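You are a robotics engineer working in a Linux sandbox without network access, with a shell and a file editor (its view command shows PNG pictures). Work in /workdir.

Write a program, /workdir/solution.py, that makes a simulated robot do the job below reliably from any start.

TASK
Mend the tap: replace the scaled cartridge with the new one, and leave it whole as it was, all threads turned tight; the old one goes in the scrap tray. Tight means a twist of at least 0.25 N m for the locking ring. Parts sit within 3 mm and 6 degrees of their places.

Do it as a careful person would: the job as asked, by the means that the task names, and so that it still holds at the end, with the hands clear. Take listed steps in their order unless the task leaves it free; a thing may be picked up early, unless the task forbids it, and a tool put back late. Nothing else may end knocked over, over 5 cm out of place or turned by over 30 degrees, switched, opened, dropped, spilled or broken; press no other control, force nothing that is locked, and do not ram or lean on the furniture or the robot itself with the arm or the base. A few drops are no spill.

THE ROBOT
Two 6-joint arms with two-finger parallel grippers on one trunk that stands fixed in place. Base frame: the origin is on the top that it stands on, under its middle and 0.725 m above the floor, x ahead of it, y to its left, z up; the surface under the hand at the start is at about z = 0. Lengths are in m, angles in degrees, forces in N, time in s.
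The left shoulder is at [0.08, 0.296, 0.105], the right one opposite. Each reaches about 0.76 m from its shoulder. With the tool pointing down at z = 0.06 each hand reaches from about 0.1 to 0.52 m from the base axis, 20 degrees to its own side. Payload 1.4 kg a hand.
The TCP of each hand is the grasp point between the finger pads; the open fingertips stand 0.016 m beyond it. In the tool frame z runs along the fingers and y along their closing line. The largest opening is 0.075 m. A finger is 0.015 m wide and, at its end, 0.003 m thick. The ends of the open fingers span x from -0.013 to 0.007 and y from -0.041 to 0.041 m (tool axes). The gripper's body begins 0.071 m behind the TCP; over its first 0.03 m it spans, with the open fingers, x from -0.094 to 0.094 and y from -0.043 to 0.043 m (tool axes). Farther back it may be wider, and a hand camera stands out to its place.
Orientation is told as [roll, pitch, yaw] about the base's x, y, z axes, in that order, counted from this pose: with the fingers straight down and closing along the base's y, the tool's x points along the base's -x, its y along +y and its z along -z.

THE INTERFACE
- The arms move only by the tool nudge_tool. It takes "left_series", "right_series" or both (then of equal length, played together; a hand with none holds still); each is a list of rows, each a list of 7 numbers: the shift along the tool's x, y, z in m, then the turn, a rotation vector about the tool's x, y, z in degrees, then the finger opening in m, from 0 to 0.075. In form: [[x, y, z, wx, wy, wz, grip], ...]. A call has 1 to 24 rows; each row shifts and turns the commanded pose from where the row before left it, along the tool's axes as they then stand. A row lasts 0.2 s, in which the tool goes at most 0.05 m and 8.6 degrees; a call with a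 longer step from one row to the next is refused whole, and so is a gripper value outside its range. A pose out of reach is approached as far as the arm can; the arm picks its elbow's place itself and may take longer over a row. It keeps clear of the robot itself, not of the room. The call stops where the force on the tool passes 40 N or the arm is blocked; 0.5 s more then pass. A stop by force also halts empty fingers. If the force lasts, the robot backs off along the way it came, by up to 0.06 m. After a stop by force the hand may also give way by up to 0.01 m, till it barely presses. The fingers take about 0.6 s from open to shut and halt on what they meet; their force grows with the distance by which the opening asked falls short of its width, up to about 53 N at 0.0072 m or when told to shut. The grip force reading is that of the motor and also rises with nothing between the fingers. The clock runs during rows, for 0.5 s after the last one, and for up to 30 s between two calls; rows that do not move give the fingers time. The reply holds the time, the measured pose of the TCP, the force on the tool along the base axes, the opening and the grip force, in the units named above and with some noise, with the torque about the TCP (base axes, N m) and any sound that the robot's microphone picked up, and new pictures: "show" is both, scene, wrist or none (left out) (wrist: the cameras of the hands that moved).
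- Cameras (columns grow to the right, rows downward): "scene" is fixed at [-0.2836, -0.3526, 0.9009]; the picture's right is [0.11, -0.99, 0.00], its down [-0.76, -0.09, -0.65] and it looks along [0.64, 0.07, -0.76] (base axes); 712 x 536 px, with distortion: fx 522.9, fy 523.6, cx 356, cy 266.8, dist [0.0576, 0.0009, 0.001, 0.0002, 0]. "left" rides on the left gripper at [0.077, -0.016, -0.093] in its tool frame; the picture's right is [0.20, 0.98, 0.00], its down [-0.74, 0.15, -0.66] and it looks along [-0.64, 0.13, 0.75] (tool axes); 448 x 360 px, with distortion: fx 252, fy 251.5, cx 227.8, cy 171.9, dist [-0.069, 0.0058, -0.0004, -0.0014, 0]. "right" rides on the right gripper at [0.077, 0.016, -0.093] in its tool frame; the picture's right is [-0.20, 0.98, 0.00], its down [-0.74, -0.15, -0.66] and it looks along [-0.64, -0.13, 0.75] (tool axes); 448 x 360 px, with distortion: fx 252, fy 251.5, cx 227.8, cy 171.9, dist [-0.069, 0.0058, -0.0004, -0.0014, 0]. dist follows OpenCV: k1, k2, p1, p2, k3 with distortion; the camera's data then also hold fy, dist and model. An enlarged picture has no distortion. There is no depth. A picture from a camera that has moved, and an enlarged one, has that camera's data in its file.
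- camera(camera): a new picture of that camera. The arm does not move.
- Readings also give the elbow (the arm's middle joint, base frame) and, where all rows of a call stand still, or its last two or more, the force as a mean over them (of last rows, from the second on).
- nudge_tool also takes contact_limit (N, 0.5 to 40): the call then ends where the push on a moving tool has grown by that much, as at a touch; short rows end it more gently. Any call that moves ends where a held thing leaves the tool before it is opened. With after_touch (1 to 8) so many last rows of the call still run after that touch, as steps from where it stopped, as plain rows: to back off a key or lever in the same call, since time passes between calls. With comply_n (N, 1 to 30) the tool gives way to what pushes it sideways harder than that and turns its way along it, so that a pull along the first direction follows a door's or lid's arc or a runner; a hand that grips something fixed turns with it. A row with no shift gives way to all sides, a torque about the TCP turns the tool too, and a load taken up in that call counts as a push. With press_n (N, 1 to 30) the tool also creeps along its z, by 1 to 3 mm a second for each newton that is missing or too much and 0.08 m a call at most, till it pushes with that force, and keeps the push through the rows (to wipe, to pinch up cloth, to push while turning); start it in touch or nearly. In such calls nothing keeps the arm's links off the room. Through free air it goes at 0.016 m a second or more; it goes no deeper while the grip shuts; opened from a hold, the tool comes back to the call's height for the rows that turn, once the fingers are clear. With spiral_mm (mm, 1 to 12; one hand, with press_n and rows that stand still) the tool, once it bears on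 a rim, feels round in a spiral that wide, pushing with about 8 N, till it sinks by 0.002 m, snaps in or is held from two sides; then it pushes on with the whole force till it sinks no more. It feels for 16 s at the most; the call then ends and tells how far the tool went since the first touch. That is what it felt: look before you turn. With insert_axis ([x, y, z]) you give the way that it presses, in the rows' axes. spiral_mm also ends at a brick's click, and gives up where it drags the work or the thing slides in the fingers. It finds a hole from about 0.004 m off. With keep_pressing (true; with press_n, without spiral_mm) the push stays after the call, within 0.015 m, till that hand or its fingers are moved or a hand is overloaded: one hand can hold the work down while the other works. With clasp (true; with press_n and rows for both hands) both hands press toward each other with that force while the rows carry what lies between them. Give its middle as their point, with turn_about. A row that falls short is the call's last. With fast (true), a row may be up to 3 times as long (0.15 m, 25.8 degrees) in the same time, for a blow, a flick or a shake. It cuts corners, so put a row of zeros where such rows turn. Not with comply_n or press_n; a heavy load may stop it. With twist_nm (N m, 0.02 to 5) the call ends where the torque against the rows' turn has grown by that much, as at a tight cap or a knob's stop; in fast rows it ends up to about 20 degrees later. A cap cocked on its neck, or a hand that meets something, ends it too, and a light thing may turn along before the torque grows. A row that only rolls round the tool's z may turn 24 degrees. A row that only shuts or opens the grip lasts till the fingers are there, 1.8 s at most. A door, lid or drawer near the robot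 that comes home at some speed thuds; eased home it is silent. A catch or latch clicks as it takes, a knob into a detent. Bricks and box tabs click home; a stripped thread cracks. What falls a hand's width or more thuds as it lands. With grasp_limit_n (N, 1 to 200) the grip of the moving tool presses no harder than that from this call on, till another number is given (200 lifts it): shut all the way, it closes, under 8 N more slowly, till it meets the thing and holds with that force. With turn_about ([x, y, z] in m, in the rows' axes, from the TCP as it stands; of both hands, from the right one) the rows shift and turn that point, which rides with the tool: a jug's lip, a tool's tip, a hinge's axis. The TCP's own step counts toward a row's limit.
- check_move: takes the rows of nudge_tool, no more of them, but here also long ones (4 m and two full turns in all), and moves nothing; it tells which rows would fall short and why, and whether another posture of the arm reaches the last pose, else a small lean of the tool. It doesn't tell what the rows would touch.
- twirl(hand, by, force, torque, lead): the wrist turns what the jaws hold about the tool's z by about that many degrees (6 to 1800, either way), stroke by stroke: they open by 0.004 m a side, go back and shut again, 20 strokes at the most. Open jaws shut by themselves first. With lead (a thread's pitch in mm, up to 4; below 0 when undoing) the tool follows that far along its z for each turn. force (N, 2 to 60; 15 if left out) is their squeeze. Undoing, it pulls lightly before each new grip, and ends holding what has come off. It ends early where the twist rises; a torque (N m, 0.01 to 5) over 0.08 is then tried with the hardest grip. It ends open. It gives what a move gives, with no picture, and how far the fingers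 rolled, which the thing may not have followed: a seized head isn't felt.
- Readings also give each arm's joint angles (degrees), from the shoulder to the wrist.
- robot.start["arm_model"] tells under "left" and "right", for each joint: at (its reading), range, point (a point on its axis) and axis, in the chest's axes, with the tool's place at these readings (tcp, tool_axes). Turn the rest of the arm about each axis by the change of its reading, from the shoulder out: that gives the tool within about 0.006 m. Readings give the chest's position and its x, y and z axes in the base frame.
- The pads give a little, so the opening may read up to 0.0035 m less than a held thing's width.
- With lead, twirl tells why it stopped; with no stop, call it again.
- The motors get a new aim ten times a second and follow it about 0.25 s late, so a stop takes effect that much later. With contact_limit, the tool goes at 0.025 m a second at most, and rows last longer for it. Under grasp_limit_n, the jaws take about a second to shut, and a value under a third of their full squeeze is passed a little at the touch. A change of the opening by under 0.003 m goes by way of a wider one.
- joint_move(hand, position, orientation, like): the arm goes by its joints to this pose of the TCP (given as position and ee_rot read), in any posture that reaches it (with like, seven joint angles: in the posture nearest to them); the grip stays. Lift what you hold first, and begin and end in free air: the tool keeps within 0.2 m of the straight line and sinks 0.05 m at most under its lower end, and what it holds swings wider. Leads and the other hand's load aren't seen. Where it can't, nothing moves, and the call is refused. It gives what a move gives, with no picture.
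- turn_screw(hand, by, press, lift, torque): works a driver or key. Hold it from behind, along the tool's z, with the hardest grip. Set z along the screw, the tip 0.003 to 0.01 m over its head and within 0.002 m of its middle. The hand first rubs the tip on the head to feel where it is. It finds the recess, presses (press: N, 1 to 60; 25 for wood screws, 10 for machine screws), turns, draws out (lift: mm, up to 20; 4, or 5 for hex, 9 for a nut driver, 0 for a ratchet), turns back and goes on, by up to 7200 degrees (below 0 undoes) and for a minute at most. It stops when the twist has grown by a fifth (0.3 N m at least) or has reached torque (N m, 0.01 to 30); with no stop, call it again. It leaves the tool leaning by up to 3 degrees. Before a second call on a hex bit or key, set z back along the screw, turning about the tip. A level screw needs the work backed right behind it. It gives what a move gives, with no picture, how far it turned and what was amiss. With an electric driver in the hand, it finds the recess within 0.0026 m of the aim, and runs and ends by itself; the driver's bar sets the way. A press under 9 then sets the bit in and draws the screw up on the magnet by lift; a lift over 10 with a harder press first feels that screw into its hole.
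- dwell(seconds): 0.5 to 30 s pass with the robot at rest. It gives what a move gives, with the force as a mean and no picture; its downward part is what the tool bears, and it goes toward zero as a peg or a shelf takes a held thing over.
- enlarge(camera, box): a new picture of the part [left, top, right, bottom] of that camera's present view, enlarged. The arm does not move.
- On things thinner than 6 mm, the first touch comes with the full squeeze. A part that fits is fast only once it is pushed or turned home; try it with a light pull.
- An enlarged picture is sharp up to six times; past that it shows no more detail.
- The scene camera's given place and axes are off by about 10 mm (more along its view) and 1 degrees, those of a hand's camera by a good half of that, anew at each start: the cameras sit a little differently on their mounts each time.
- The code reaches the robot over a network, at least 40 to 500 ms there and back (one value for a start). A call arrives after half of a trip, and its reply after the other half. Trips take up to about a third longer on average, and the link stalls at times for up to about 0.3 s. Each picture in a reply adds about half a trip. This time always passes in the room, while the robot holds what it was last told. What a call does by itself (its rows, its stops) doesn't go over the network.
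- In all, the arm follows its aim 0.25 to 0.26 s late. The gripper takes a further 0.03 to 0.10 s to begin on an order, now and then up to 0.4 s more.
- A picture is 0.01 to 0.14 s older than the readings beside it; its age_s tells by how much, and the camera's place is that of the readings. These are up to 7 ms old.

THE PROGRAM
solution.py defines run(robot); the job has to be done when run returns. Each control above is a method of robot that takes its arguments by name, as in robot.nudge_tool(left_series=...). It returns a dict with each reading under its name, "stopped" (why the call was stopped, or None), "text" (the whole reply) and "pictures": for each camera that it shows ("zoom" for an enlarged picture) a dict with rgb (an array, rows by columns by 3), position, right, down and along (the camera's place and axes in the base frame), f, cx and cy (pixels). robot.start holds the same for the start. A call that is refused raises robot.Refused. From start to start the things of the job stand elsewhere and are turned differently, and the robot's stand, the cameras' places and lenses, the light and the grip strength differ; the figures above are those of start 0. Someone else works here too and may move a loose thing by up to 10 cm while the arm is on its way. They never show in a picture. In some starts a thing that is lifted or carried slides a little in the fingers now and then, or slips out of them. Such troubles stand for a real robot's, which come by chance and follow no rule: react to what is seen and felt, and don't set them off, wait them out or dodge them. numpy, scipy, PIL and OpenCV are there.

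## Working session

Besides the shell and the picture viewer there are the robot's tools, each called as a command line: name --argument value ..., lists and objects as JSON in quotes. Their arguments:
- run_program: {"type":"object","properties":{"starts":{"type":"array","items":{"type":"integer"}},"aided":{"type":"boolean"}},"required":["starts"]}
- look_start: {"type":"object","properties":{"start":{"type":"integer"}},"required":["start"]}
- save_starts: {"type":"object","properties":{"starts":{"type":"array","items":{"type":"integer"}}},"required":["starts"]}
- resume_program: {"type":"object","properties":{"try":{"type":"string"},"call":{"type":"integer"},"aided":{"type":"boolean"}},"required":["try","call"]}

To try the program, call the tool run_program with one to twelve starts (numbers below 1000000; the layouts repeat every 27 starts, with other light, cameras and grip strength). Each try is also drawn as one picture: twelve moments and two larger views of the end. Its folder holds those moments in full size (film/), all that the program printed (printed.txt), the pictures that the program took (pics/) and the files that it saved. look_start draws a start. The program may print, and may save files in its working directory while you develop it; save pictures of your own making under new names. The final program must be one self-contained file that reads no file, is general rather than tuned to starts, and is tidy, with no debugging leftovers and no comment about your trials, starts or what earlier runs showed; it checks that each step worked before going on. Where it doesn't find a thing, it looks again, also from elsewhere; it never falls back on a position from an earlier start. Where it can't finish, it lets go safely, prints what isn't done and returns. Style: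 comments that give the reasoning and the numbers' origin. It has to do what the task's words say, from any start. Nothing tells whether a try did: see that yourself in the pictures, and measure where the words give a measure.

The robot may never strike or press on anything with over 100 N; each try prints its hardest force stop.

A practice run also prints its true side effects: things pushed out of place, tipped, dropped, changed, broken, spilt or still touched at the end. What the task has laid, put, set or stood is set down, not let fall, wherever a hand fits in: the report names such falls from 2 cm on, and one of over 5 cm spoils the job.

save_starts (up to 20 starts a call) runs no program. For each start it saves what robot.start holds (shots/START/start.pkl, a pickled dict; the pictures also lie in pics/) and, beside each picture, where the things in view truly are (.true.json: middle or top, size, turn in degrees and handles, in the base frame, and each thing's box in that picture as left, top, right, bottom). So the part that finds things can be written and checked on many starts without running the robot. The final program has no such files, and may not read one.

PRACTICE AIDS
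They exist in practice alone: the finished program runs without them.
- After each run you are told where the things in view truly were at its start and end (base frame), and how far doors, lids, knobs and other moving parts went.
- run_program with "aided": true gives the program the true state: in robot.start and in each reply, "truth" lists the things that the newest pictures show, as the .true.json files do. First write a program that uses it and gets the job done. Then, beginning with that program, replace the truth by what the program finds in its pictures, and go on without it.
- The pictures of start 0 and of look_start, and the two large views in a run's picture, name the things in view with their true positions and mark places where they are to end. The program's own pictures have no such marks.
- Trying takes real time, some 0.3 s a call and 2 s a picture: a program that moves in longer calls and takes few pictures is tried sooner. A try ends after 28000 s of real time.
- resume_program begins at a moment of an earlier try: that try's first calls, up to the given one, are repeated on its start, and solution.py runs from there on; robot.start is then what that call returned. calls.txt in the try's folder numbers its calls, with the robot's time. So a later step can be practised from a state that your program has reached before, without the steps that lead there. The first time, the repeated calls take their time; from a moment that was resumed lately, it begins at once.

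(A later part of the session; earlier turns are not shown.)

```bash
cd /workdir && sed -n 1,380p dev/s4_job.py
```

```text
# ---------------------------------------------------------------------------- the job

MOST_LEAN = 40  # leaning farther, the gripper's body would come within 10 mm of the table


def clearance(points, things):
    """How far points keep from upright cylinders (x, y, radius, top), beside or over them."""
    points = points[..., None, :]
    return np.maximum(apart(points, things) - things[:, 2], points[..., 2] - things[:, 3]).min(-1)


class Job:
    def __init__(self, robot):
        self.mishaps = (Trouble, robot.Refused)
        self.scene = Camera(robot, "scene")
        self.arms = [Arm(robot, "right"), Arm(robot, "left")]  # the working arm comes first
        self.tap = None  # the tap's pose, as the working arm last saw it
        self.stack = {part: shift(z=part.seat) for part in (OLD, RING, DOME, HANDLE)}  # poses on the tap, from below
        self.loose = {}  # the poses of the parts on the table
        self.fallen = False  # whether the part in hand has slipped, and has not been taken again
        self.failed = []  # the tool's poses in which a part could not be taken or put on
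        self.doubted = {part: [] for part in (OLD, NEW, RING, DOME, HANDLE)}  # where a close look was in vain
        self.tray = None
        self.bare = np.zeros(TABLE.shape[:2], bool)  # where the table has been seen to be bare
        self.margins = None  # how far each place on it keeps from the leaflet and from the table's edge
        self.undone = [(self.strip, part) for part in (HANDLE, DOME, RING)] + [(self.scrap, OLD)]
        self.undone += [(self.refit, part) for part in (NEW, RING, DOME, HANDLE)]

    @property
    def arm(self):
        return self.arms[0]

    def pose_of(self, part):
        return self.tap @ self.stack[part] if part in self.stack else self.loose[part]

    def place_of(self, part):
        """The point of the table under a part's middle."""
        return apply(self.pose_of(part), part.middle) * [1, 1, 0]

    def at_tap(self, part, pose):
        """Whether this is a pose on the tap; what has fallen onto the spout or the plate is far off the axis."""
        return apart(place(pose), place(self.tap)) < (0.11 if part in self.stack else 0.035)

    def nearest_arm(self, point):
        return min(self.arms, key=lambda arm: apart(arm.base, point))

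    # ---- finding things

    def look(self, camera):
        """A wide picture, which also adds to the map of the bare table."""
        view = camera.look()
        if camera is not self.scene:
            camera.mask_held(view)
        self.bare |= camera.levelled().from_above(view.colour("wood"), TABLE) > 0.5
        broad = ndimage.distance_transform_edt(~self.bare) * TABLE_CELL > 0.06  # what an arm hides is narrower
        self.margins = ndimage.distance_transform_edt(~broad) * TABLE_CELL - 0.06
        return view

    def look_round(self, arms):
        """Yields cameras with new pictures: the fixed one, then each hand's from several bearings.

        At last the hand is rolled, for its camera to see back between the arm's base and the mast.
        """
        self.look(self.scene)
        yield self.scene
        for arm in arms:
            self.make_way(arm, arm.base)
            bearings = (0, 35, -40, 70) if arm is self.arm else (0, -40, 35)
            for bearing, roll in [*product(bearings, [0]), (25, 100), (-25, -100)]:
                self.lookout(arm, bearing * arm.inward, roll * arm.inward)
                for camera in (arm, self.scene):  # the arm that moved may have been in the scene camera's way
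                    self.look(camera)
                    yield camera

    def lookout(self, arm, bearing, roll=0):
        """Draw the hand in; from there its camera sees far across the table."""
        pose = arm.from_polar(bearing, 0.18, HIGH, 14, 0, roll)
        if length(place(pose) - place(arm.pose)) > 0.025 or length(angles(inverse(pose) @ arm.pose)) > 30:
            arm.travel(pose)
        if not arm.held:
            arm.calibrate()

    def make_way(self, arm, point):
        """Draw the other hand in if it is near this point or swung across; else it is safest where it is."""
        other = self.arms[arm is self.arm]
        if apart(place(other.pose), point) < 0.25 or other.polar(other.pose)[0] * other.inward > 20:
            self.lookout(other, 0)

    def hover(self, arm, point, roll=0):
        """Look at a place from the height of travel; 6 cm short of it, it shows ahead of the fingertips."""
        self.make_way(arm, point)
        bearing, radius = arm.polar(shift(*point))[:2]
        for roll in (roll, -60 * arm.inward, 60 * arm.inward):
            pose = arm.above(arm.from_polar(bearing, np.clip(radius - 0.06, 0.12, 0.5), HIGH, 10, 0, roll))
            if arm.free(arm.route(arm.pose, pose)):
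                arm.travel(pose)
                break
        else:
            self.lookout(arm, np.clip(bearing, -75, 75))
        if not arm.held:
            arm.calibrate()
        self.look(arm)

    def see_tap(self, camera):
        for spot in blue_spots(camera.wide)[:3]:
            guess = guess_tap(camera.wide, spot)
            view = camera.zoom(np.vstack([around(guess, 0.085, 0), around(guess, 0.06, 0.115)]))
            pose = measure_tap(view, guess, self.stack)
            if pose is not None:
                return pose
        return None

    def find_tap(self):
        """Find the tap, and measure it from close by until two looks agree on which way it faces."""
        for camera in self.look_round(list(self.arms)):
            seen = [self.see_tap(camera)]
            if seen[0] is None:
                continue
            self.arms.sort(key=lambda arm: apart(arm.base, place(seen[0])))
            for roll in (0, 50, -50):
                self.hover(self.arm, place(seen[0]), roll)
                self.tap = self.see_tap(self.arm)
                if self.tap is not None and self.arm.calibrated:
                    if any(length(angles(inverse(pose) @ self.tap)) < 30 for pose in seen):
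                        return self.arm.note_level(self.tap)
                    seen.append(self.tap)
        raise Trouble("the tap was not found")

    def see_tray(self, camera):
        """Note the tray's place if most of it shows, and return whether it does. A corner gets a closer look."""
        middle, share = measure_tray(camera.levelled())
        for _ in range(2):
            if 0.1 < share < 0.7:
                arm = self.nearest_arm(middle)
                self.hover(arm, middle)
                middle, share = measure_tray(arm.levelled())
        if share > 0.6:
            self.tray = middle
        return share > 0.6

    def find_tray(self):
        if not any(self.see_tray(camera) for camera in self.look_round(self.arms)):
            raise Trouble("the scrap tray was not found")

    def mistaken(self, view, part, pose, share):
        """Whether a middling fit lies on the tap or on another part, or a poor one where two close looks failed."""
        pixel = view.pixels(apply(pose, part.points.mean(0))).tolist()
        hulls = [view.hull(around(shift(x, y), radius, top)) for x, y, radius, top in self.obstacles(part)[1:]]
        return (apart(place(pose), place(self.tap)) < 0.04
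                or share < 0.6 and any(cv2.pointPolygonTest(hull, pixel, False) > 0 for hull in hulls)
                or share < SURE and sum(apart(spot, place(pose)) < 0.05 for spot in self.doubted[part]) > 1)

    def see_loose(self, camera, part, least=SURE):
        """Look for a part in a camera's last wide picture, first where it was last. Returns its fit's share, or 0."""
        spots, best = blue_spots(camera.wide) if part is NEW else odd_spots(camera.wide), 0.0
        if part in self.loose:
            last = self.place_of(part)
            spots = sorted(spots + [last], key=lambda spot: min(apart(spot, last), 0.1))  # then the most striking
        spots = [spot for spot in spots
                 if apart(spot, place(self.tap)) > 0.045 and camera.wide.shows(camera.wide.pixels(spot + UP * 0.02))]
        for spot in spots[:9]:
            view = camera.zoom(around(shift(*spot), 0.1 if part is HANDLE else 0.07, 0.04))
            pose, share = measure_loose(view, part, spot, camera.level(spot))
            if share > max(best, least) and not self.mistaken(view, part, pose, share):
                self.loose[part], best = pose, share
            if best > SURE:
                break
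        return best

    def search(self, part, least=SURE):
        """Search the whole table for a part."""
        if not any(self.see_loose(camera, part, least) for camera in self.look_round(self.arms)):
            raise Trouble(f"the {part.name} was not found")

    def locate(self, arm, part):
        """Find a loose part and its neighbours from close by. It may have been moved, or have rolled away."""
        searched = False
        # Chrome shows better from one side than from another, and only a rolled hand sees close to the arm's base.
        for roll in (0, *(0, 70, -70) * 3):
            aim = self.place_of(part)
            self.hover(arm, aim, roll)
            share = self.see_loose(arm, part, LIKELY)
            if share > SURE and apart(aim, self.place_of(part)) < 0.06:
                break
            self.doubted[part].append(aim)
            searched = searched and roll >= 0
            if not share and not searched:
                self.search(part, LIKELY)
                searched = True
        else:
            raise Trouble(f"the {arm.name} hand cannot see the {part.name}")
        for other in self.loose:
            if other is not part and apart(self.place_of(other), aim) < 0.1:
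                self.see_loose(arm, other)
        if part in (RING, DOME) and edge_on(arm.wide, self.loose[part]):  # which end is open shows only from aside
            asides = aim + np.outer([0.13, -0.13], self.loose[part][:3, 2] * [1, 1, 0])
            self.hover(arm, min(asides, key=lambda aside: apart(aside, arm.base + [0.25, 0, 0])))
            self.see_loose(arm, part)

    def track_tap(self, doubtful=None):
        """Measure the tap anew, since the readings' error changes with the arm's posture."""
        arm = self.arm
        askew = (part for part, pose in self.stack.items() if tilt(pose) > 5 or apart(place(pose), UP) > 0.003)
        doubtful = next(askew, doubtful)
        stack = self.stack if doubtful is None else {**self.stack, doubtful: shift(z=doubtful.seat)}
        blocks = [around(self.tap, 0.08, 0), around(self.tap, 0.035, 0.12)]
        if HANDLE in stack:
            blocks.append(apply(self.tap @ stack[HANDLE], HANDLE.points))
        view = arm.mask_held(arm.zoom(np.vstack(blocks)))
        pose, share, count = seek(view, tap_outline(stack, doubtful), [self.tap], (0.014, 0.014, 0.01),
                                  [0.004] * 3 + [1] * 3, self.tap)
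        if share < 0.45 or count < 25:
            raise Trouble("the tap is not to be seen where it was")
        self.tap = pose
        arm.note_level(pose)
        return view

    def track_loose(self, arm, part, span):
        """Measure a part on the table anew, within this distance of where it was."""
        pose = self.loose[part]
        view = arm.zoom(np.vstack([apply(pose, part.points) + step * span for step in compass(4)]))
        guesses = [about(place(pose), turn(z=yaw)) @ pose for yaw in ((0, -5, 5) if part is HANDLE else (0,))]
        pose, share, _ = seek(view, part.closeup, guesses, (span, span, span / 1.3), [0.003] * 3 + [1.2, 1.2, 3],
                              cell=span / 8)
        if share < 0.4:
            raise Trouble(f"the {part.name} is not where it was")
        self.loose[part] = pose
        if arm is not self.arm and tilt(pose) < 15:  # the working arm has the tap as a better gauge
            arm.note_level(pose)

    def track_held(self, arm):
        """Measure how the part sits in the fingers; whether it shows. It may have slid or swung about the pads."""
        part, play = arm.held, [0.002, 0.0005, 0.002, 0.7, 3, 3]
        view = arm.zoom(apply(arm.pose @ arm.hold, part.middle + (part.points - part.middle) * 1.6))
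        found = fit(view, part.closeup, arm.pose @ arm.hold, play, 0.002, arm.pose)
        step, yaws = (4, range(-6, 7, 3)) if part is HANDLE else (10, [0])  # a degree moves the lever's end 1.4 mm
        guesses = [arm.pose @ turn(y=angle) @ arm.hold @ turn(z=yaw) for angle in range(-20, 21, step) for yaw in yaws]
        moved = seek(view, part.closeup, guesses, (0.008, 0, 0.026), play, arm.pose)
        # Held endwise, the handle shows edge on, and a swing of its lever cannot be told.
        pose, share, _ = moved if merit(moved) > 1.15 * merit(found) and not endwise(arm.hold) else found
        if share > 0.4:
            arm.hold = inverse(arm.pose) @ pose
        return share > 0.4

    def see_on_tap(self, part):
        """The pose on the tap of its top part, be it on the axis or not; None if it is not there."""
        view = self.track_tap(doubtful=part)
        pose = measure_seated(view, part, self.tap)
        if pose is None:
            pose = (measure_perched if part in (OLD, NEW) else measure_askew)(view, part, self.tap)
        return None if pose is None else inverse(self.tap) @ pose

    # ---- planning

    def obstacles(self, but):
        """Upright cylinders (x, y, radius, top) round the tap and all parts but one."""
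        # The plate with its lugs, the body, the thread and the spout.
        posts = [(0, 68, 7), (0, 29, 52), (0, 22, 60)] + [(y, 17, 55) for y in (-40, -55, -70, -85)]
        blocks = [around(upright(self.tap) @ shift(y=y), radius, top) for y, radius, top in np.array(posts) * MM]
        for part in {*self.stack, *self.loose} - {but}:
            pose = self.righted(self.arm, part, self.pose_of(part))
            blocks += [apply(pose, block) for block in part.blocks]
        return np.array([[*block.mean(0)[:2], apart(block, block.mean(0)).max(), block[:, 2].max()] for block in blocks])

    def righted(self, arm, part, pose):
        """A part's pose against the true table: the arm's readings lean everything by up to 6 degrees."""
        if self.at_tap(part, pose):
            return upright(self.tap) @ inverse(self.tap) @ pose
        spot = apply(pose, part.middle) * [1, 1, 0]
        return part.resting(inverse(arm.level(spot)) @ frame(pose[:3, :3]), spot)

    def open_hand(self, arm, part, pose, hold):
        """Points on the open hand when it is round a part at this pose, against the true table."""
        return apply(self.righted(arm, part, pose) @ inverse(hold), hand_points(part.width(hold) + 0.014))

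    def choose(self, arm, part, pose, holds, suits=lambda hold: True):
        """Of these holds, the best that suits and with which the arm can come down on a part at this pose."""
        def astride(hold):  # with one finger in the tray and one outside, they would pinch its wall too
            pads = [lattice((0.005, 0.005, 0), 0.005) + [0, side * (part.width(hold) / 2 + 0.007), 0] for side in (1, -1)]
            return np.ptp(arm.wide.from_above(red, apply(pose @ inverse(hold), pads)).mean(1)) > 0.3

        things, true, ranked = self.obstacles(part), self.righted(arm, part, pose), []
        view = arm.levelled()
        cluttered, red = 1 - view.colour("wood"), view.colour("red")
        for hold in holds:
            tool, hand = true @ inverse(hold), self.open_hand(arm, part, pose, hold)
            gap, roll, lean = clearance(hand, things).min(), abs(arm.polar(tool)[5]), 180 - tilt(tool)
            if roll > 112 or gap < 0.002 or hand[:, 2].min() < 0.003:
                continue
            cost = abs(swing(hold)) / 8 + lean / 40 + roll / 100 - min(gap, 0.012) / 0.008
            if self.at_tap(part, pose):
                # The plate is the landmark: a leaning hand loses sight of it, and the spout hides some of its 168 points.
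                eye = apply(inverse(upright(self.tap)) @ tool, place(arm.mount)) / MM
                cost += max(lean - 10, 0) / 5 - sum(edge.seen.sum() for edge in plate_outline(eye)) / 168
            elif astride(hold):
                continue
            else:  # what is not bare table may be tall, as the leaflet is
                cost += 6 * view.from_above(cluttered, apply(tool, BODY)[None] * [1, 1, 0]).mean()
            changes = [inverse(failed) @ tool for failed in self.failed]
            cost += 2 * sum(length(place(change)) < 0.03 and length(angles(change)) < 25 for change in changes)
            ranked.append((cost, hold))
        ranked.sort(key=lambda entry: entry[0])
        for margin in (0.007, 0.002):  # what the closer look may still change
            usable = (hold for _, hold in ranked if arm.reaches(pose @ inverse(hold)) and suits(hold))
            for hold in islice(usable, 20):
                tool = pose @ inverse(hold)
                if arm.free(arm.route(arm.pose, tool) + [shift(*step * margin) @ tool for step in compass(4) - UP / 2]):
                    return hold
        return None

    def holds(self, arm, part, cramped=False):
        """Ways to hold a part as it stands or lies, with the fingers closing level.

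        A part that has rolled against something is cramped: it may have to be taken by its stem or by its ends.
        """
        pose = self.righted(arm, part, self.pose_of(part))
        lying, yaws = 45 < tilt(pose) < 135, range(0, 360, 15)
        lowest = 0.021  # of the TCP, for the fingertips to clear the table at any lean
        along = min(part.grip, 0.024) if lying else part.grip if tilt(pose) < 90 else part.height - 0.021
        grips = [shift(z=along) @ turn(y=lean) for lean in range(-180, 180, 10)]
        if lying and cramped and part in (OLD, NEW):  # either edge of the fingers passes 2 mm from the neck
            grips = [shift(z=0.055) @ turn(y=-90), shift(z=0.061) @ turn(y=50)]
        elif lying and (cramped or part is HANDLE):
            grips, lowest = [shift(z=part.height / 2) @ turn(x=lean) for lean in (90, -90)], 0.03
        elif part is HANDLE and tilt(pose) < 90:  # beside the lever
            yaws = (60, 75, 90, 105, 120, 255, 270, 285)
        elif part is HANDLE:  # along the lever and over it, to tip the handle about it
            yaws, lowest = (0, 180), 0.027
        askew = abs(np.sin(np.radians(2 * tilt(pose)))) / 2  # a part that leans may need the fingers to lean too
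        for yaw, grip in product(yaws, grips):
            tool = pose @ turn(z=yaw) @ grip @ frame(HANGING)
            tool[2, 3] = max(tool[2, 3], lowest)
            if tool[2, 2] < -np.cos(np.radians(MOST_LEAN + 5)) and abs(tool[2, 1]) < max(0.2, askew):
                yield inverse(tool) @ pose

    def overhang(self, tool):
        """By how many centimetres the gripper's body may stand out over the leaflet; the map is good to 3."""
        cells = (apply(tool, BODY) - TABLE[0, 0])[:, :2].T / TABLE_CELL
        return max(0, round(3 - 100 * ndimage.map_coordinates(self.margins, cells, order=0).min()))

    def stances(self, arm, part, hold, spot, slack):
        """Poses of the tool in which a part, held so, rests at a spot within slack degrees.

        It stands upright if the hand can lean far enough. Else it is turned a quarter of the
        way there, and laid across the arm's line, so that the next grip can lean either way.
        """
        rest = next(rest for rest in (0, 90, -90, 180, -180) if abs(rest - swing(hold)) < MOST_LEAN + 15)
        least = np.clip(rest - swing(hold), -MOST_LEAN, MOST_LEAN)
        leans = [turn(y=-lean) for lean in np.arange(least, min(least + slack, MOST_LEAN + 4) + 0.1, 4)]
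        rolls = (90, -90, 0) if rest else (0, -45, 45, -90, 90)
        if endwise(hold):  # the hub is left 35 degrees short of upright; it settles onto its foot from up to 54
            leans, rolls = [turn(x=np.copysign(55, hold[1, 2]))], (90, -90, 45, -45, 0)
        things, grips = self.obstacles(part), [hold]
        if rest and part in (NEW, RING, DOME):  # the grip that will turn it further needs room too
            grips.append(turn(y=swing(hold) - rest + np.copysign(MOST_LEAN, rest)) @ hold)
        for lean in leans:
            tools = [arm.level(spot) @ turn(z=heading(spot - arm.base) + roll) @ lean @ frame(HANGING) for roll in rolls]
            poses = [part.resting(frame((tool @ hold)[:3, :3]), spot) for tool in tools]
            for pose in sorted(poses, key=lambda pose: self.overhang(pose @ inverse(hold))):
                tool = pose @ inverse(hold)
                roomy = all(clearance(self.open_hand(arm, part, pose, grip), things).min() > 0.002 for grip in grips)
                if roomy and arm.reaches(tool) and arm.reaches(shift(z=0.012) @ tool):
                    yield tool

    def free_spot(self, arms, part, spoilt):
        """The best bare place within easy reach of these arms: roomy, far from the leaflet, near the tap."""
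        room = ndimage.distance_transform_edt(self.bare) * TABLE_CELL
        gap = clearance(TABLE, self.obstacles(part))
        gap = np.minimum(gap, apart(TABLE, (0, 0)) - 0.09)  # the mast, and the hand's own breadth
        gap = np.minimum(gap, apart(TABLE, self.tray) - 0.085)
        worth = np.minimum(gap, 0.1) + 0.3 * np.minimum(room, 0.06) + 0.8 * np.minimum(self.margins, 0.13)
        worth -= 0.15 * apart(TABLE, place(self.tap))
        worth -= 0.4 * np.maximum(0.3 - apart(TABLE, (0, 0)), 0)  # nearer to the mast, the hand cannot lean freely
        for arm in arms:
            radius = apart(TABLE, arm.base)
            worth -= 0.4 * np.abs(radius - 0.27) + (radius > 0.41) + (TABLE[..., 0] < arm.base[0] + 0.07)
        for spot in spoilt:
            worth -= apart(TABLE, spot) < 0.04
```

```bash
cd /workdir && sed -n 380,760p dev/s4_job.py
```

```text
            worth -= apart(TABLE, spot) < 0.04
        for cell in peaks(np.where((gap > 0.055) & (room > 0.01), worth, -1), 5, -0.5, 1):
            return TABLE[cell]
        raise Trouble(f"found no room for the {part.name}")

    # ---- handling

    def upward(self, part):
        """The way along which a part is reached for and lifted."""
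        return self.tap[:3, 2] if part in self.stack else UP

    def pick_up(self, arm, part, hold):
        """Come down round a part, measuring it anew on the way, grip it and lift it clear."""
        def measure(span=0.016):
            return self.track_tap() if part in self.stack else self.track_loose(arm, part, span)

        def over(height):
            pose = shift(*self.upward(part) * height) @ self.pose_of(part)
            return arm.leaned(pose @ inverse(hold), apply(pose, part.middle))

        arm.open(part.width(hold) + 0.015)
        # First the fingertips, 16 mm beyond the TCP, stop 8 mm over the part.
        clear = apply(self.pose_of(part), part.points)[:, 2].max() - over(0)[2, 3] + 0.024
        arm.travel(over(clear))
        measure(0.032)  # from one posture to another, the readings' error changes by up to 30 mm
        self.failed.append(over(0))
        for height, tolerance in ((clear, 0.005), (0.014, 0.003), (0, 0.001), (0, 0.001)):
            goal = over(height)
            if arm.settle(goal, tolerance, 2):
                if arm.pose[2, 3] - goal[2, 3] > tolerance + 0.003:  # friction holds it up by less
                    raise Trouble(f"something keeps the hand from the {part.name}")
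                measure()
        arm.close(part, self.pose_of(part), 50 if part is RING else 30)
        self.failed.pop()
        self.fallen = False
        if part in self.stack:
            if part is RING and self.stack[RING][2, 3] < RING.seat + 0.008:
                self.unscrew()
            del self.stack[part]
            self.lift_off(self.clear_height())
        else:
            del self.loose[part]
            arm.rise(UP * 0.025, place(arm.pose))
        self.track_held(arm)

    def foot_height(self):
        """The height on the tap of the foot of the part in the working hand."""
        return (inverse(self.tap) @ self.arm.pose @ self.arm.hold)[2, 3]

    def clear_height(self):
        """The height from which a part's foot can move off the tap sideways."""
        return (NEW.seat + NEW.height if self.stack else NEW.entry) + 0.008

    def lift_off(self, height):
        self.arm.rise(self.tap[:3, 2] * max(height - self.foot_height(), 0), place(self.arm.pose @ self.arm.hold))

    def let_go(self, arm):
        """Open the fingers and draw them away until their tips, 16 mm beyond the TCP, are 10 mm clear of the part."""
        part, hold = arm.held, arm.hold
        away = -arm.pose[:3, 2] if endwise(hold) else self.upward(part)  # endwise, one finger is under the part
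        distance = ((apply(arm.pose @ hold, part.points) - place(arm.pose)) @ away).max() + 0.026
        arm.open(arm.width + 0.015)
        arm.rise(away * distance, place(arm.pose @ hold), 0.015)

    def set_down(self, arm, spot, ground):
        """Set the held part down at a spot, if the arm gets there and the ground there has this colour."""
        def over(height):
            self.track_held(arm)
            pose = part.resting(frame((tool @ arm.hold)[:3, :3]), spot + UP * height)
            return arm.leaned(pose @ inverse(arm.hold), place(pose))

        part = arm.held
        self.make_way(arm, spot)
        tool = next((tool for tool in islice(self.stances(arm, part, arm.hold, spot, 12), 6)
                     if arm.free(arm.route(arm.pose, tool))), None)
        if tool is None:
            return False
        arm.travel(arm.above(tool))
        self.look(arm)
        if not arm.levelled().ground_is(ground, spot, 0.045 if ground == "wood" else 0.025):
            return False
        arm.travel(over(0.03))
        arm.settle(over(0.012), 0.002, 2)  # the table's height, by the arm's readings, is uncertain by 10 mm
        if not arm.press(-UP, arm.pose[2, 3], 5):
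            raise Trouble(f"found nothing to set the {part.name} on")
        self.loose[part] = arm.pose @ arm.hold
        self.let_go(arm)
        return True

    def park(self, arm, users, spoilt=()):
        """Set the held part down on a free spot where these arms can take it."""
        spots = [*spoilt, self.free_spot(users, arm.held, spoilt)]
        while not self.set_down(arm, spots[-1], "wood"):
            spots.append(self.free_spot(users, arm.held, spots))

    def fetch(self, arm, part, suits=lambda hold: True):
        """Get a part into this hand in a hold that suits. If it lies badly for that, first put it better."""
        left = []  # the places from which it was moved
        for _ in range(7):
            if part in self.stack:
                movers = [self.arm]
            else:  # beyond 0.5 a hand must lean so far that it has to take the part twice anyway
                movers = sorted(self.arms, key=lambda one: max(apart(one.base, self.place_of(part)), 0.5) + (one is not arm) * MM)
            for mover in movers:
                if part in self.stack:
                    self.make_way(mover, place(self.tap))
                else:
                    self.locate(mover, part)
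                pose, holds = self.pose_of(part), list(self.holds(mover, part))
                hold = self.choose(arm, part, pose, holds, suits) if mover is arm else None
                if hold is not None:
                    return self.pick_up(arm, part, hold)
                hold = self.choose(mover, part, pose, holds)
                if hold is None and (part not in (OLD, NEW) or tilt(pose) > 45):  # a grip 6 mm shallower still holds
                    holds = [shift(z=0.006) @ hold for hold in holds] + list(self.holds(mover, part, cramped=True))
                    hold = self.choose(mover, part, pose, holds)
                if hold is not None:
                    left.append(self.place_of(part))
                    self.pick_up(mover, part, hold)
                    # Two moves right any part; if it takes more, the places are to blame.
                    self.park(mover, {mover, arm}, left if len(left) > 2 else ())
                    break
            else:
                break
        raise Trouble(f"the hands cannot get at the {part.name}")

    def snap_home(self, part):
        """Push the held part down in steps until it snaps or sticks; whether it snapped. A light push stays on it.

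        A snap fit holds only 4 N, and a stop by force can leave the arm pulling that hard. So the push
        is judged by how far the order leads the hand: 0.8 N a millimetre, after 3 mm for friction.
        """
        arm, down, step, lead = self.arm, -self.tap[:3, 2], 0.006, 0.0
        arm.snapped = False
        while not arm.snapped:
            rise, before = self.foot_height() - part.seat, place(arm.pose)
            if lead > (0.011 if rise > 0.007 else 0.024) or rise < -0.006:  # below the seat, the fingers slide on it
                break
            arm.move([shift(*down * step) @ arm.pose], step / 2)
            lead += step - (place(arm.pose) - before) @ down
        arm.move([shift(*down * (0.005 - lead)) @ arm.pose])
        return arm.snapped

    def put_on(self, part):
        """Bring the held part over its seat by sight, push it home and let go."""
        arm = self.arm
        self.make_way(arm, place(self.tap))
        yaws = [0] if part is HANDLE else range(0, 360, 15)
        hold = self.choose(arm, part, self.tap @ shift(z=part.seat), [arm.hold @ turn(z=-yaw) for yaw in yaws])
        if hold is None:
            raise Trouble(f"the hand cannot bring the {part.name} to its seat")
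        facing = turn(z=angles(inverse(hold) @ arm.hold)[2])

        def over(height):
            foot = self.tap @ shift(z=height) @ facing
            return arm.leaned(foot @ inverse(arm.hold), place(foot))

        def align(height, tolerance, aside=0.0):
            if not self.track_held(arm):
                raise Trouble(f"the {part.name} is not to be seen in the fingers")
            self.track_tap()
            arm.settle(over(height) @ shift(x=aside), tolerance, 4, 0.01)

        self.failed.append(over(part.seat))
        arm.travel(over(self.clear_height() + 0.012))
        align(self.clear_height(), 0.0015)
        if part.entry + 0.015 < self.clear_height():
            arm.settle(over(part.entry + 0.008), 0.001, 2, 0.01)
        # A part that has swung about the pads is misjudged by up to 4 mm along the tool's x, so feel for the seat there.
        for aside in (0, 0, 0.002, -0.002, 0.004, -0.004):
            align(part.entry + 0.003, 0.0005, aside)
            if part in (DOME, HANDLE):
                seated = self.snap_home(part)
            else:
                arm.press(-self.tap[:3, 2], part.entry - part.seat + 0.015, 5)
                seated = self.foot_height() < part.seat + (0.0095 if part is RING else 0.003)  # the thread is 6 mm long
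            if seated:
                break
            self.lift_off(part.entry + 0.006)
        else:
            raise Trouble(f"the {part.name} does not go onto its seat")
        self.failed.pop()
        self.stack[part] = shift(z=self.foot_height() if part is RING else part.seat)
        if part is RING:
            self.screw_down()
        self.let_go(arm)

    # ---- the locking ring

    def roll(self, angle, pace, **options):
        """Turn the tool about its own axis, anticlockwise as seen from above."""
        count = max(1, int(np.ceil(abs(angle) / pace)))
        return self.arm.play([self.arm.row(wz=-angle / count)] * count, **options)

    def stroke_ends(self):
        """The rolls between which the hand can turn: the wrist allows 100 degrees either way, the mast maybe less."""
        def roomy(roll):
            poses = [arm.pose @ turn(z=now - step) for step in np.linspace(now, roll, 6)]
            return arm.free(poses + [shift(*step * 0.005) @ poses[-1] for step in compass(4)])

        arm = self.arm
        now = arm.polar(arm.pose)[5]
        return [next(filter(roomy, np.linspace(end, now, 12)), now) for end in (-100, 100)]

    def regrip_ring(self, roll):
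        """Let go of the ring, turn the hand to this roll and grip it again. Returns the ring's rise over its seat."""
        arm = self.arm
        arm.open(0.068)
        self.roll(roll - arm.polar(arm.pose)[5], 23)
        seen = self.see_on_tap(RING)
        if seen is None:
            raise Trouble("the locking ring is not to be seen on the tap")
        self.stack[RING] = shift(z=seen[2, 3])
        pose = self.pose_of(RING)
        facing = heading(-(inverse(pose) @ arm.pose)[:3, 0])
        arm.settle(pose @ shift(z=RING.grip) @ turn(z=facing) @ frame(HANGING), 0.0015, 2)
        arm.close(RING, pose, 50)
        return seen[2, 3] - RING.seat

    def unscrew(self):
        """Turn the ring in strokes until it follows a light pull. A turn lifts it 1.5 mm, and it is free at 6."""
        first, last = self.stroke_ends()
        for stroke in range(30):
            rise = self.regrip_ring(first)
            self.roll(last - first, 12)
            if (rise > 0.005 or stroke * (last - first) > 1300) and not self.arm.press(self.tap[:3, 2], 0.01, 7):
                return
        raise Trouble("the locking ring does not come off")

    def screw_down(self):
        """Turn the ring in strokes until the twist rises, and does so again at once with a fresh grip.

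        Friction in the wrist shows as up to 0.15 N m, so a rise of 0.45 leaves over 0.25 on the ring.
        """
        arm, stopped = self.arm, False
        last, first = self.stroke_ends()
        for _ in range(30):
            rise, proof = self.regrip_ring(first), stopped
            arm.play([arm.row(z=0.003)])  # a light push, for the thread to catch
            angle = 30 if proof else 200 if rise > 0.0015 else 120  # slower near the end: a stop takes 0.25 s
            stopped = self.roll(-min(angle, first - last), angle / 23.9, twist_nm=0.45)
            if stopped and proof:
                return
        raise Trouble("the locking ring does not get tight")

    # ---- the steps

    def strip(self, part):
        """Take a part off and stand it on the table; if it has fallen over, it is righted, or it would roll."""
        self.fetch(self.arm, part, lambda hold: abs(swing(hold)) < MOST_LEAN + 15)
        self.park(self.arm, [self.arm])

    def in_tray(self, part):
        """Whether a loose part shows with the tray's red all round it."""
        arm = self.nearest_arm(self.place_of(part))
        self.locate(arm, part)
        points = apply(self.loose[part], part.points)
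        arm.wide.hide(points)
        return arm.wide.ground_is("red", self.place_of(part) + UP * points[:, 2].min(), 0.03)

    def scrap(self, part):
        """Set the scaled cartridge down in the tray, and see that it is there."""
        def aim():  # the tray's floor leaves over 30 mm of play; at the edge of the reach use a third of it
            inward = arm.base - self.tray
            return self.tray + unit(inward) * np.clip(length(inward) - 0.5, 0, 0.01) + UP * 0.004

        if part in self.loose and apart(self.place_of(part), self.tray) < 0.1 and self.in_tray(part):
            return
        arm = self.nearest_arm(self.tray)
        self.fetch(arm, part, lambda hold: any(True for _ in self.stances(arm, part, hold, aim(), 4)))
        self.hover(arm, self.tray)
        if not self.see_tray(arm):
            self.find_tray()
        if not self.set_down(arm, aim(), "red") or not self.in_tray(part):
            raise Trouble(f"the {part.name} is not in the tray")

    def refit(self, part):
        """Put a part on the tap, and see that it sits well within the 3 mm and 6 degrees allowed."""
        def suits(hold):
            if abs(swing(hold)) > 12 or part is not HANDLE:
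                return abs(swing(hold)) <= 12
            # The handle goes on one way round only, and gripping may turn it by 3 degrees.
            seat = self.tap @ shift(z=part.seat)
            return (self.arm.reaches(shift(z=0.02) @ seat @ inverse(hold))
                    and all(self.choose(self.arm, part, seat @ turn(z=yaw), [hold]) is not None for yaw in (-3, 3)))

        self.fetch(self.arm, part, suits)
        self.put_on(part)
        seen = self.see_on_tap(part)
        if part in (DOME, HANDLE):  # the snap tells more than a picture of chrome does, but for the lever's bearing
            seated = self.arm.snapped and (seen is None or abs(angles(seen)[2]) < 4)
        else:
            seated = seen is not None and seen[2, 3] - part.seat < 0.0025 and tilt(seen) < 4
        if not seated:
            raise Trouble(f"the {part.name} does not sit in its place")
        self.stack[part] = shift(z=part.seat)

    def recover(self, part, roll=0):
        """Free the hands after a trouble, and look from this roll whether the part is on the tap."""
        for arm in self.arms:
            near_tap = arm is self.arm and apart(place(arm.pose), place(self.tap)) < 0.05
            if arm.held and part not in self.stack:
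                self.loose[part], self.fallen = shift(*place(arm.pose)[:2]), True
                # A cartridge that slides is caught by its neck or stem; other parts have no thinner place.
                if arm.still_holds(0.006 if part in (OLD, NEW) else arm.grasped - 0.008):
                    self.track_held(arm)
                    if near_tap:
                        self.lift_off(self.clear_height() + 0.01)
                    return self.park(arm, [arm])
            if not arm.idle and (arm.opening == 0 or arm.pose[2, 3] < HIGH - 0.025):
                arm.open(max(arm.opening, 2 * part.radius + 0.014))
                arm.rise(UP * np.clip(0.14 - arm.pose[2, 3], 0, 0.06), place(arm.pose), 0.015)
        if self.fallen or apart(self.place_of(part), place(self.tap)) < 0.1:
            self.hover(self.arm, place(self.tap), roll)
            self.loose[part] = self.pose_of(part)
            self.stack.pop(part, None)
            seen = self.see_on_tap(part)
            if seen is not None:
                self.stack[part] = seen
                del self.loose[part]

    def insist(self, step, part):
        """Do a step; after a trouble, take stock and do it again. Returns whether it is done."""
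        troubles = Counter()
        while sum(troubles.values()) < 12 and max(troubles.values(), default=0) < 5:
            try:
                if troubles:
                    self.recover(part, (-50, 0, 50)[sum(troubles.values()) % 3])
                step(part)
                return True
            except self.mishaps as trouble:
                print(f"Trouble: {trouble}.")
                troubles[str(trouble)] += 1
        self.recover(part)
        return False

    def work(self):
        self.find_tap()
        self.search(NEW)
        self.find_tray()
        for step, part in list(self.undone):
            if self.insist(step, part):
                self.undone.remove((step, part))
            elif part is not OLD or OLD in self.stack:  # a stray old cartridge need not leave the tap in pieces
                return

    def withdraw(self):
        """Lower whatever is still held onto what lies below it, and take the hands out of the way."""
        for arm in self.arms:
            with suppress(*self.mishaps):
                if arm.held:
                    arm.press(-UP, 0.2, 5)
                    self.let_go(arm)
            with suppress(*self.mishaps):
                if not arm.idle:
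                    self.lookout(arm, 0)


def run(robot):
    job = Job(robot)
    try:
        job.work()
    except job.mishaps as trouble:
        print(f"Trouble: {trouble}.")
    job.withdraw()
    for step, part in job.undone:
        print(f"Not done: {step.__name__} the {part.name}.")
    if not job.undone:
        print("The tap is mended.")
```

```bash
cd /workdir && cat dev/hook.py && cat dev/lib.py && cat dev/vw.py && ls runs 2>/dev/null | tail -5; ls
```

```text
# ======================= development hooks (not in the final file)
import pickle as _pk, time as _tm, re as _re, traceback as _tb, builtins as _bi, functools as _ft
np.set_printoptions(precision=1, suppress=True, linewidth=250)
_log = open("log.txt", "w"); _FITS = []; _VIEWS = []; _S = dict(depth=0, t=0.0, job=None, n=0)
def _say(*a): _log.write("%6.1f %s%s\n" % (_S["t"], " " * _S["depth"], " ".join(map(str, a)))); _log.flush()
def print(*a): _say("PRINT", *a); _bi.print("%.0f" % _S["t"], *a)
def _eul(T): return Rotation.from_matrix(T[:3, :3]).as_euler("xyz", degrees=True)
def _show(x):
    if isinstance(x, np.ndarray) and x.shape == (4, 4): return f"<{place(x) * 1000}{_eul(x)}>"
    if isinstance(x, np.ndarray) and x.size <= 3: return str(x * 1000)
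    if isinstance(x, (Part, Camera)): return x.name
    if isinstance(x, (list, tuple)): return "(" + ",".join(_show(i) for i in x[:4]) + ")"
    if isinstance(x, (float, np.floating)): return "%.4g" % x
    return str(x) if isinstance(x, (int, bool, str, np.integer, np.bool_, type(None))) else "."
class _Robot:
    def __init__(s, r): s._r = r; s.start = r.start; s.Refused = r.Refused; s.last = {}
    def __getattr__(s, name):
        def call(**k):
            if _S["t"] > _TEST.get("cap", 2200): raise RuntimeError("time cap")
            r = getattr(s._r, name)(**k); _S["n"] += 1; _S["t"] = r.get("time", _S["t"])
            if name == "nudge_tool":
                h = "left" if "left_series" in k else "right"; rows = np.array(k[h + "_series"])
                ex = [l for l in r["text"].split("\n") if not l.startswith(("left", "right", "time", "chest"))]
                _say(f"#{_S['n']} {h[0]} {len(rows)}r d={rows[:, :3].sum(0) * 1000} w={rows[:, 3:6].sum(0)} g={rows[-1, 6] * 1000:.0f}", {a: b for a, b in k.items() if "series" not in a} or "",
                     f"-> p={np.array(r[h + '_position']) * 1000} e={r[h + '_ee_rot']} F={r[h + '_wrist_force']} Tz={r[h + '_ft_torque'][2]} o={r[h + '_opening'] * 1000:.1f}", *[e[:150] for e in ex])
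            elif name == "check_move":
                if "short" in r["text"]: _say(f"#{_S['n']} check", r["text"][:130])
            elif name in ("camera", "enlarge"):
                T = r.get("truth"); s.last = {t["name"]: t for t in (T if isinstance(T, list) else T["things"])} if T else {}
                _S["truth"] = s.last
            else: _say(f"#{_S['n']}", name, k, r["text"][-200:])
            return r
        return call
def _trace(cls, names):
    for name in names:
        if not hasattr(cls, name): continue
        def wrap(f, name):
            @_ft.wraps(f)
            def g(self, *a, **k):
                _say(name.upper(), *map(_show, a)); _S["depth"] += 1; _S.setdefault("stack", []).append(name)
                try: out = f(self, *a, **k)
                finally: _S["depth"] -= 1; _S["stack"].pop()
                if out is not None and not isinstance(out, View): _say("=", _show(out))
                return out
            return g
        setattr(cls, name, wrap(getattr(cls, name), name))
_trace(Job, [n for n, f in vars(Job).items() if callable(f) and n not in ("__init__", "look", "look_round", "righted", "at_tap", "nearest_arm", "obstacles", "open_hand", "overhang", "mistaken", "holds", "stances", "plate_in_view", "clear_height", "foot_height", "work", "roll", "pose_of", "place_of", "upward", "coaxial", "make_way", "insist")])
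_trace(Arm, ["calibrate", "press"])
_settle = Arm.settle
def _st(self, goal, tolerance=0.001, *a, **k):
    out = _settle(self, goal, tolerance, *a, **k)
    if out: _say("settled", _S["stack"][-1], "tol %.1f over %.1f miss %.1f" % (tolerance * 1000, (self.pose[2, 3] - goal[2, 3]) * 1000, length(place(self.pose) - place(goal)) * 1000))
    return out
Arm.settle = _st
_vinit = View.__init__
def _vi(self, picture, wood=None): _vinit(self, picture, wood); self.picture = picture; self.id = -1
View.__init__ = _vi
def _shot(cls):
    f = cls.shoot
    def g(self, box=None):
        v = f(self, box)
        if cls is Camera and isinstance(self, Arm): return v
        v.id = len(_VIEWS); j = _S["job"]
        _VIEWS.append(dict(pic={k: (cv2.imencode(".jpg", x, [cv2.IMWRITE_JPEG_QUALITY, 96, cv2.IMWRITE_JPEG_SAMPLING_FACTOR, cv2.IMWRITE_JPEG_SAMPLING_FACTOR_444])[1] if k == "rgb" else x) for k, x in v.picture.items()}, pose=v.pose, wood=v.wood, cam=self.name, n=_S["n"], t=_S["t"], where=list(_S.get("stack", [])), truth=_S.get("truth"),
                       stack={p.name: T for p, T in j.stack.items()} if j else None, held=getattr(getattr(self, "held", None), "name", None), hold=getattr(self, "hold", None), tap=j.tap if j else None, sag=getattr(self, "sag", None),
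                       width=getattr(self, "width", None), mount=getattr(self, "mount", np.eye(4))))
        return v
    cls.shoot = g
_shot(Camera); _shot(Arm)
_fit = fit; _seek = seek
def _note(tag, view, outline, guess, out):
    d = inverse(guess) @ out[0]
    _say(f"{tag} v{view.id} {outline.__name__[:-8]} {out[1]:.2f}/{out[2]} moved {place(d) * 1000}{angles(d)} -> {_show(out[0])}")
    _FITS.append(dict(v=view.id, name=outline.__name__, guess=guess, pose=out[0], share=out[1], count=out[2], where=list(_S.get("stack", [])), px=[p[2].astype(np.float16) for p in project(view, outline, out[0])]))
def fit(view, outline, guess, *a, **k):
    out = _fit(view, outline, guess, *a, **k)
    if not _S.get("seeking"): _note("fit", view, outline, guess, out)
    return out
def seek(view, outline, guesses, *a, **k):
    _S["seeking"] = True
    try: out = _seek(view, outline, guesses, *a, **k)
    finally: _S["seeking"] = False
    _note("seek", view, outline, guesses[0], out)
    return out
_init = Job.__init__
def _ini(self, robot): _init(self, robot); _S["job"] = self
Job.__init__ = _ini
import os as _os, json as _js
_TEST = _js.load(open("/workdir/dev/test.json")) if _os.path.exists("/workdir/dev/test.json") else {}
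_pick = Job.pick_up
def _pk_up(self, arm, part, hold):
    _pick(self, arm, part, hold)
    rng = _S.setdefault("rng", np.random.default_rng(int(self.scene.robot.start["pictures"]["scene"]["rgb"].sum())))
    todo = _S.setdefault("drops", [n for n in _TEST.get("drop", []) if rng.random() < _TEST.get("p", 1)])
    if part.name not in todo or endwise(arm.hold) or abs(swing(arm.hold)) > 20: return
    todo.remove(part.name)
    if arm is self.arm and part in (OLD, NEW) and rng.random() < _TEST.get("overtap", 0):
        off = compass(360)[rng.integers(360)] * rng.uniform(.006, .04); foot = self.tap @ shift(*off + UP * rng.uniform(.07, .1))
        pose = shift(*place(foot) - place(arm.pose @ arm.hold)) @ arm.pose; b, r, z = arm.polar(pose)[:3]
        arm.travel(arm.leaned(arm.from_polar(b, r, z, 0, 0, arm.polar(arm.pose)[5])))
        print("TEST overtap drop", part.name, _show(off)); arm.play([[0.] * 6 + [0.07]] * 3)
    _S["cramp"] = 2 if rng.random() < _TEST.get("cramped", 0) else 0
    spot = self.free_spot([arm], part, []); b, r = arm.polar(shift(*spot))[:2]
    if rng.random() < _TEST.get("natural", .5):
        rows = arm.rows(arm.route(arm.pose, arm.above(arm.from_polar(b, r, HIGH, 10))), 0.045, 8.5); k = int(rng.integers(0, max(1, len(rows) - 2)))
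        rows = rows[:k + 3]
        for row in rows[k:]: row[6] = 0.07
        print("TEST natural drop", part.name, k, len(rows)); arm.play(rows + rows[-1:] * 0 + [[0.] * 6 + [0.07]])
    else:
        roll = rng.choice([-90, 90, 0] if part is HANDLE else [0, 0, 45]); out = rng.uniform(55, 80); z = rng.uniform(.075, .11)
        arm.travel(arm.from_polar(b, max(r, .3), HIGH, 12, 0, roll)); arm.move([arm.from_polar(b, max(r, .3) + .02, HIGH, out, 0, roll), arm.from_polar(b, max(r, .3) + .02, z, out, 0, roll)])
        print("TEST tilted drop", part.name, roll, round(out), round(z, 3)); held = arm.held; arm.held = None
        arm.play([[0.] * 6 + [0.075], [0., 0, -.04, 0, 0, 0, .075]]); arm.opening = .075; arm.move([arm.from_polar(b, max(r, .3), HIGH, out, 0, roll), arm.from_polar(b, max(r, .3), HIGH, 12, 0, roll)])
        arm.opening = 0.; arm.held = held; raise Trouble("test drop " + part.name)
Job.pick_up = _pk_up
_holds = Job.holds
def _hl(self, arm, part, cramped=False):
    if _S.get("cramp") and part is not HANDLE and part in self.loose and 45 < tilt(self.loose[part]) < 135:
        if not cramped: return []
        _S["cramp"] -= 2; print("TEST cramped", part.name)
    return _holds(self, arm, part, cramped)
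Job.holds = _hl
if _TEST.get("steps"):
    _ini2 = Job.__init__
    def _ini3(self, robot): _ini2(self, robot); self.undone = self.undone[:_TEST["steps"]]
    Job.__init__ = _ini3
if _TEST.get("cycle"):
    _ini0 = Job.__init__
    def _ini1(self, robot):
        _ini0(self, robot); self.undone = [(self.strip, HANDLE), (self.strip, DOME), (self.refit, DOME), (self.refit, HANDLE)] * _TEST["cycle"]
    Job.__init__ = _ini1
_run = run
def run(robot):
    try: _run(_Robot(robot))
    except Exception:
        _say("CRASH"); _say(_tb.format_exc()); _bi.print(_tb.format_exc()[-900:])
    finally:
        _pk.dump(dict(views=_VIEWS, fits=_FITS), open("log.pkl", "wb"))
import sys,pickle,glob,json,time
sys.path.insert(0,'/workdir/dev')
for f in ('s1_base','s2_fit'): exec(compile(open(f'/workdir/dev/{f}.py').read(),f,'exec'))
from layouts import layout
np.set_printoptions(precision=1,suppress=True,linewidth=220)
def draw(view,outline,pose,scale=1,im=None,col=(0,255,0)):
    if im is None: im=cv2.resize(view.rgb.astype(np.uint8),None,fx=scale,fy=scale,interpolation=cv2.INTER_CUBIC)[...,::-1].copy()
    for k,p,px,n in project(view,outline,pose):
        for u in px[view.shows(px)]: cv2.circle(im,tuple(int(a) for a in np.round(((u+.5)*scale-.5)*16)),10,col,-1,cv2.LINE_AA,4)
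    return im
def sheet(ims,cols,out='/tmp/m.png',H=300):
    o=[]
    for im in ims:
        t=None
        if isinstance(im,tuple): im,t=im
        W=int(H*1.25);s=min(H/im.shape[0],W/im.shape[1]);im=cv2.resize(im,None,fx=s,fy=s,interpolation=cv2.INTER_AREA if s<1 else cv2.INTER_CUBIC)
        c=np.zeros((H,W,3),np.uint8);c[:im.shape[0],:im.shape[1]]=im[:H,:W]
        if t: cv2.putText(c,t,(3,12),0,0.45,(0,255,255),1)
        o.append(c)
    while len(o)%cols: o.append(o[0]*0)
    cv2.imwrite(out,np.vstack([np.hstack(o[i:i+cols]) for i in range(0,len(o),cols)]))
def eul(T): return Rotation.from_matrix(T[:3,:3]).as_euler('xyz',degrees=True)
def calibrate(items,make,p0,reach=.0015,sig=3.,free=None,rounds=4):
    """items: (view,pose); make(p)->outline. Joint fit of p (and of the poses if free=play)."""
    from scipy.optimize import least_squares
    p=np.array(p0,float);poses=[T for v,T in items];N=len(p)
    for rd in range(rounds):
        rows=[];rhs=[]
        Hs=np.eye(N)/sig**2;gs=(p-p0)/sig**2;alle=[]
        for k,(v,_) in enumerate(items):
            T=poses[k]
            if free is not None: T=poses[k]=fit(v,make(p),T,free,reach)[0]
            eye=apply(inverse(T),v.eye)/MM;E0=make(p)(eye);Es=[make(p+.01*d)(eye) for d in np.eye(N)]
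            J=[];e=[];w=[];Jp=[]
            for j,ed in enumerate(E0):
                m=ed.seen
                if not m.any(): continue
                X=ed.points[m]*MM;px=v.pixels(apply(T,X));a=v.pixels(apply(T,X+1e-4*ed.along[m]));o=v.pixels(apply(T,X+1e-4*ed.outward[m]))
                n=unit(a-px+1e-9)[:,::-1]*[1,-1];n*=np.sign((n*(o-px)).sum(1))[:,None];sc=v.scale(apply(T,X.mean(0)))*MM
                off,sl=nearest_rise(v.contrast(ed.kind),px,n,max(1.5,reach/MM*sc*(1 if rd<rounds-1 else .6)))
                w.append(np.clip((sl-1.5)/3,0,1)*v.shows(px,3));e.append(-off/sc)
                J.append(np.stack([((v.pixels(apply(T,Ei[j].points[m]*MM))-px)*n).sum(1)/.01/sc for Ei in Es],1))
                Jp.append(np.stack([((v.pixels(apply(T@shift(*d[:3]*MM*.01)@turn(*d[3:]*.01),X))-px)*n).sum(1)/.01/sc for d in np.eye(6)],1))
            if not J: continue
            J,e,w,Jp=map(np.concatenate,(J,e,w,Jp));s=.6 if rd<2 else .3;alle.append(e[w>0]);w=w/(1+(e/s)**2)**2/s**2/4
            H=J.T@(w[:,None]*J);g=J.T@(w*e)
            if free is not None:
                A=Jp.T@(w[:,None]*Jp)+np.diag(1/(np.array(free)*[1e3,1e3,1e3,1,1,1])**2);B=Jp.T@(w[:,None]*J)
                H-=B.T@np.linalg.solve(A,B);g-=B.T@np.linalg.solve(A,Jp.T@(w*e))
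            Hs+=H;gs+=g
        p=p-np.linalg.solve(Hs,gs)
        print(np.round(p,2).tolist(),'med %.3f'%np.median(np.abs(np.concatenate(alle))))
    print('sd',np.round(np.sqrt(np.diag(np.linalg.inv(Hs))),2).tolist())
    return p,poses
_LOG={}
def load(run):
    if run not in _LOG: _LOG[run]=pickle.load(open(f'/workdir/runs/{run}/log.pkl','rb'))
    return _LOG[run]
def getview(run,i):
    e=load(run)['views'][i];pic=dict(e['pic']);pic['rgb']=cv2.imdecode(pic['rgb'],1)
    v=View(pic,e['wood']);v.pose=e['pose'] if 'pose' in e else v.pose@e['corr'];v.e=e;v.tool=v.pose@inverse(e['mount']);v.id=i
    if e['cam']!='scene' and e['width'] is not None:
        for f in finger_points(e['width']): v.hide(apply(v.tool,f))
    return v
PARTS={p.name:p for p in (OLD,NEW,RING,DOME,HANDLE)}
def draw2(view,outline,pose,k=1.5):
    """green: on an edge, red: edge elsewhere, blue: no edge"""
    im=cv2.resize(view.rgb.astype(np.uint8),None,fx=k,fy=k,interpolation=cv2.INTER_CUBIC)[...,::-1].copy();sc=view.scale(place(pose))
    for kind,p,px,n in project(view,outline,pose):
        off,sl=nearest_rise(view.contrast(kind),px,n,max(1.5,.0007*sc))
        for u,o,s,m in zip(px,off,sl,view.shows(px,3)):
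            if m: cv2.circle(im,tuple(int(a) for a in np.round(((u+.5)*k-.5)*16)),24,(255,80,0) if s<=1.5 else (0,255,0) if abs(o)<max(.7,.0003*sc) else (0,0,255),-1,cv2.LINE_AA,4)
    return im
exec(open('/workdir/dev/lib.py').read())
# vw.py cols H run:v,v,v ...   (v-: no overlay)
cols,H=int(sys.argv[1]),int(sys.argv[2]);ims=[]
for a in sys.argv[3:]:
    run,vs=a.split(':')
    for s in vs.split(','):
        i=int(s.rstrip('-'));v=getview(run,i);k=max(1,H/v.rgb.shape[0])
        im=cv2.resize(v.rgb.astype(np.uint8),None,fx=k,fy=k,interpolation=cv2.INTER_CUBIC)[...,::-1].copy()
        F=[f for f in load(run)['fits'] if f['v']==i];t=''
        if F and not s.endswith('-'):
            best={}
            for f in F:
                if f['share']>=best.get(f['name'],{'share':-1})['share']: best[f['name']]=f
            for f,col in zip(best.values(),[(0,255,0),(0,0,255),(255,0,255),(255,255,0)]):
                t+=' %.2f'%f['share']
                for px in f['px']:
                    for u in px.astype(float):
                        if np.abs(u).max()<2000: cv2.circle(im,tuple(int(a) for a in np.round(((u+.5)*k-.5)*16)),18,col,-1,cv2.LINE_AA,4)
        ims.append((im,f"{run[-7:]} v{i} t{v.e['t']:.0f} {(v.e['where'] or [''])[-1]}{t}"))
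sheet(ims,cols,H=H)
025_start216
025_start220
025_start227
025_start233
025_start234
dev
pics
runs
shots
solution.py
start0
```

```bash
cd /workdir && rm -f dev/test.json && mkdir -p dev/old25 && cp dev/s[1-4]_*.py dev/old25/ && python3 dev/vw.py 4 330 025_start233:42,42-,44,44- 025_start234:48,48-,50,50- 025_start215:44,44-,46,46-
```

```text
(no output)
```

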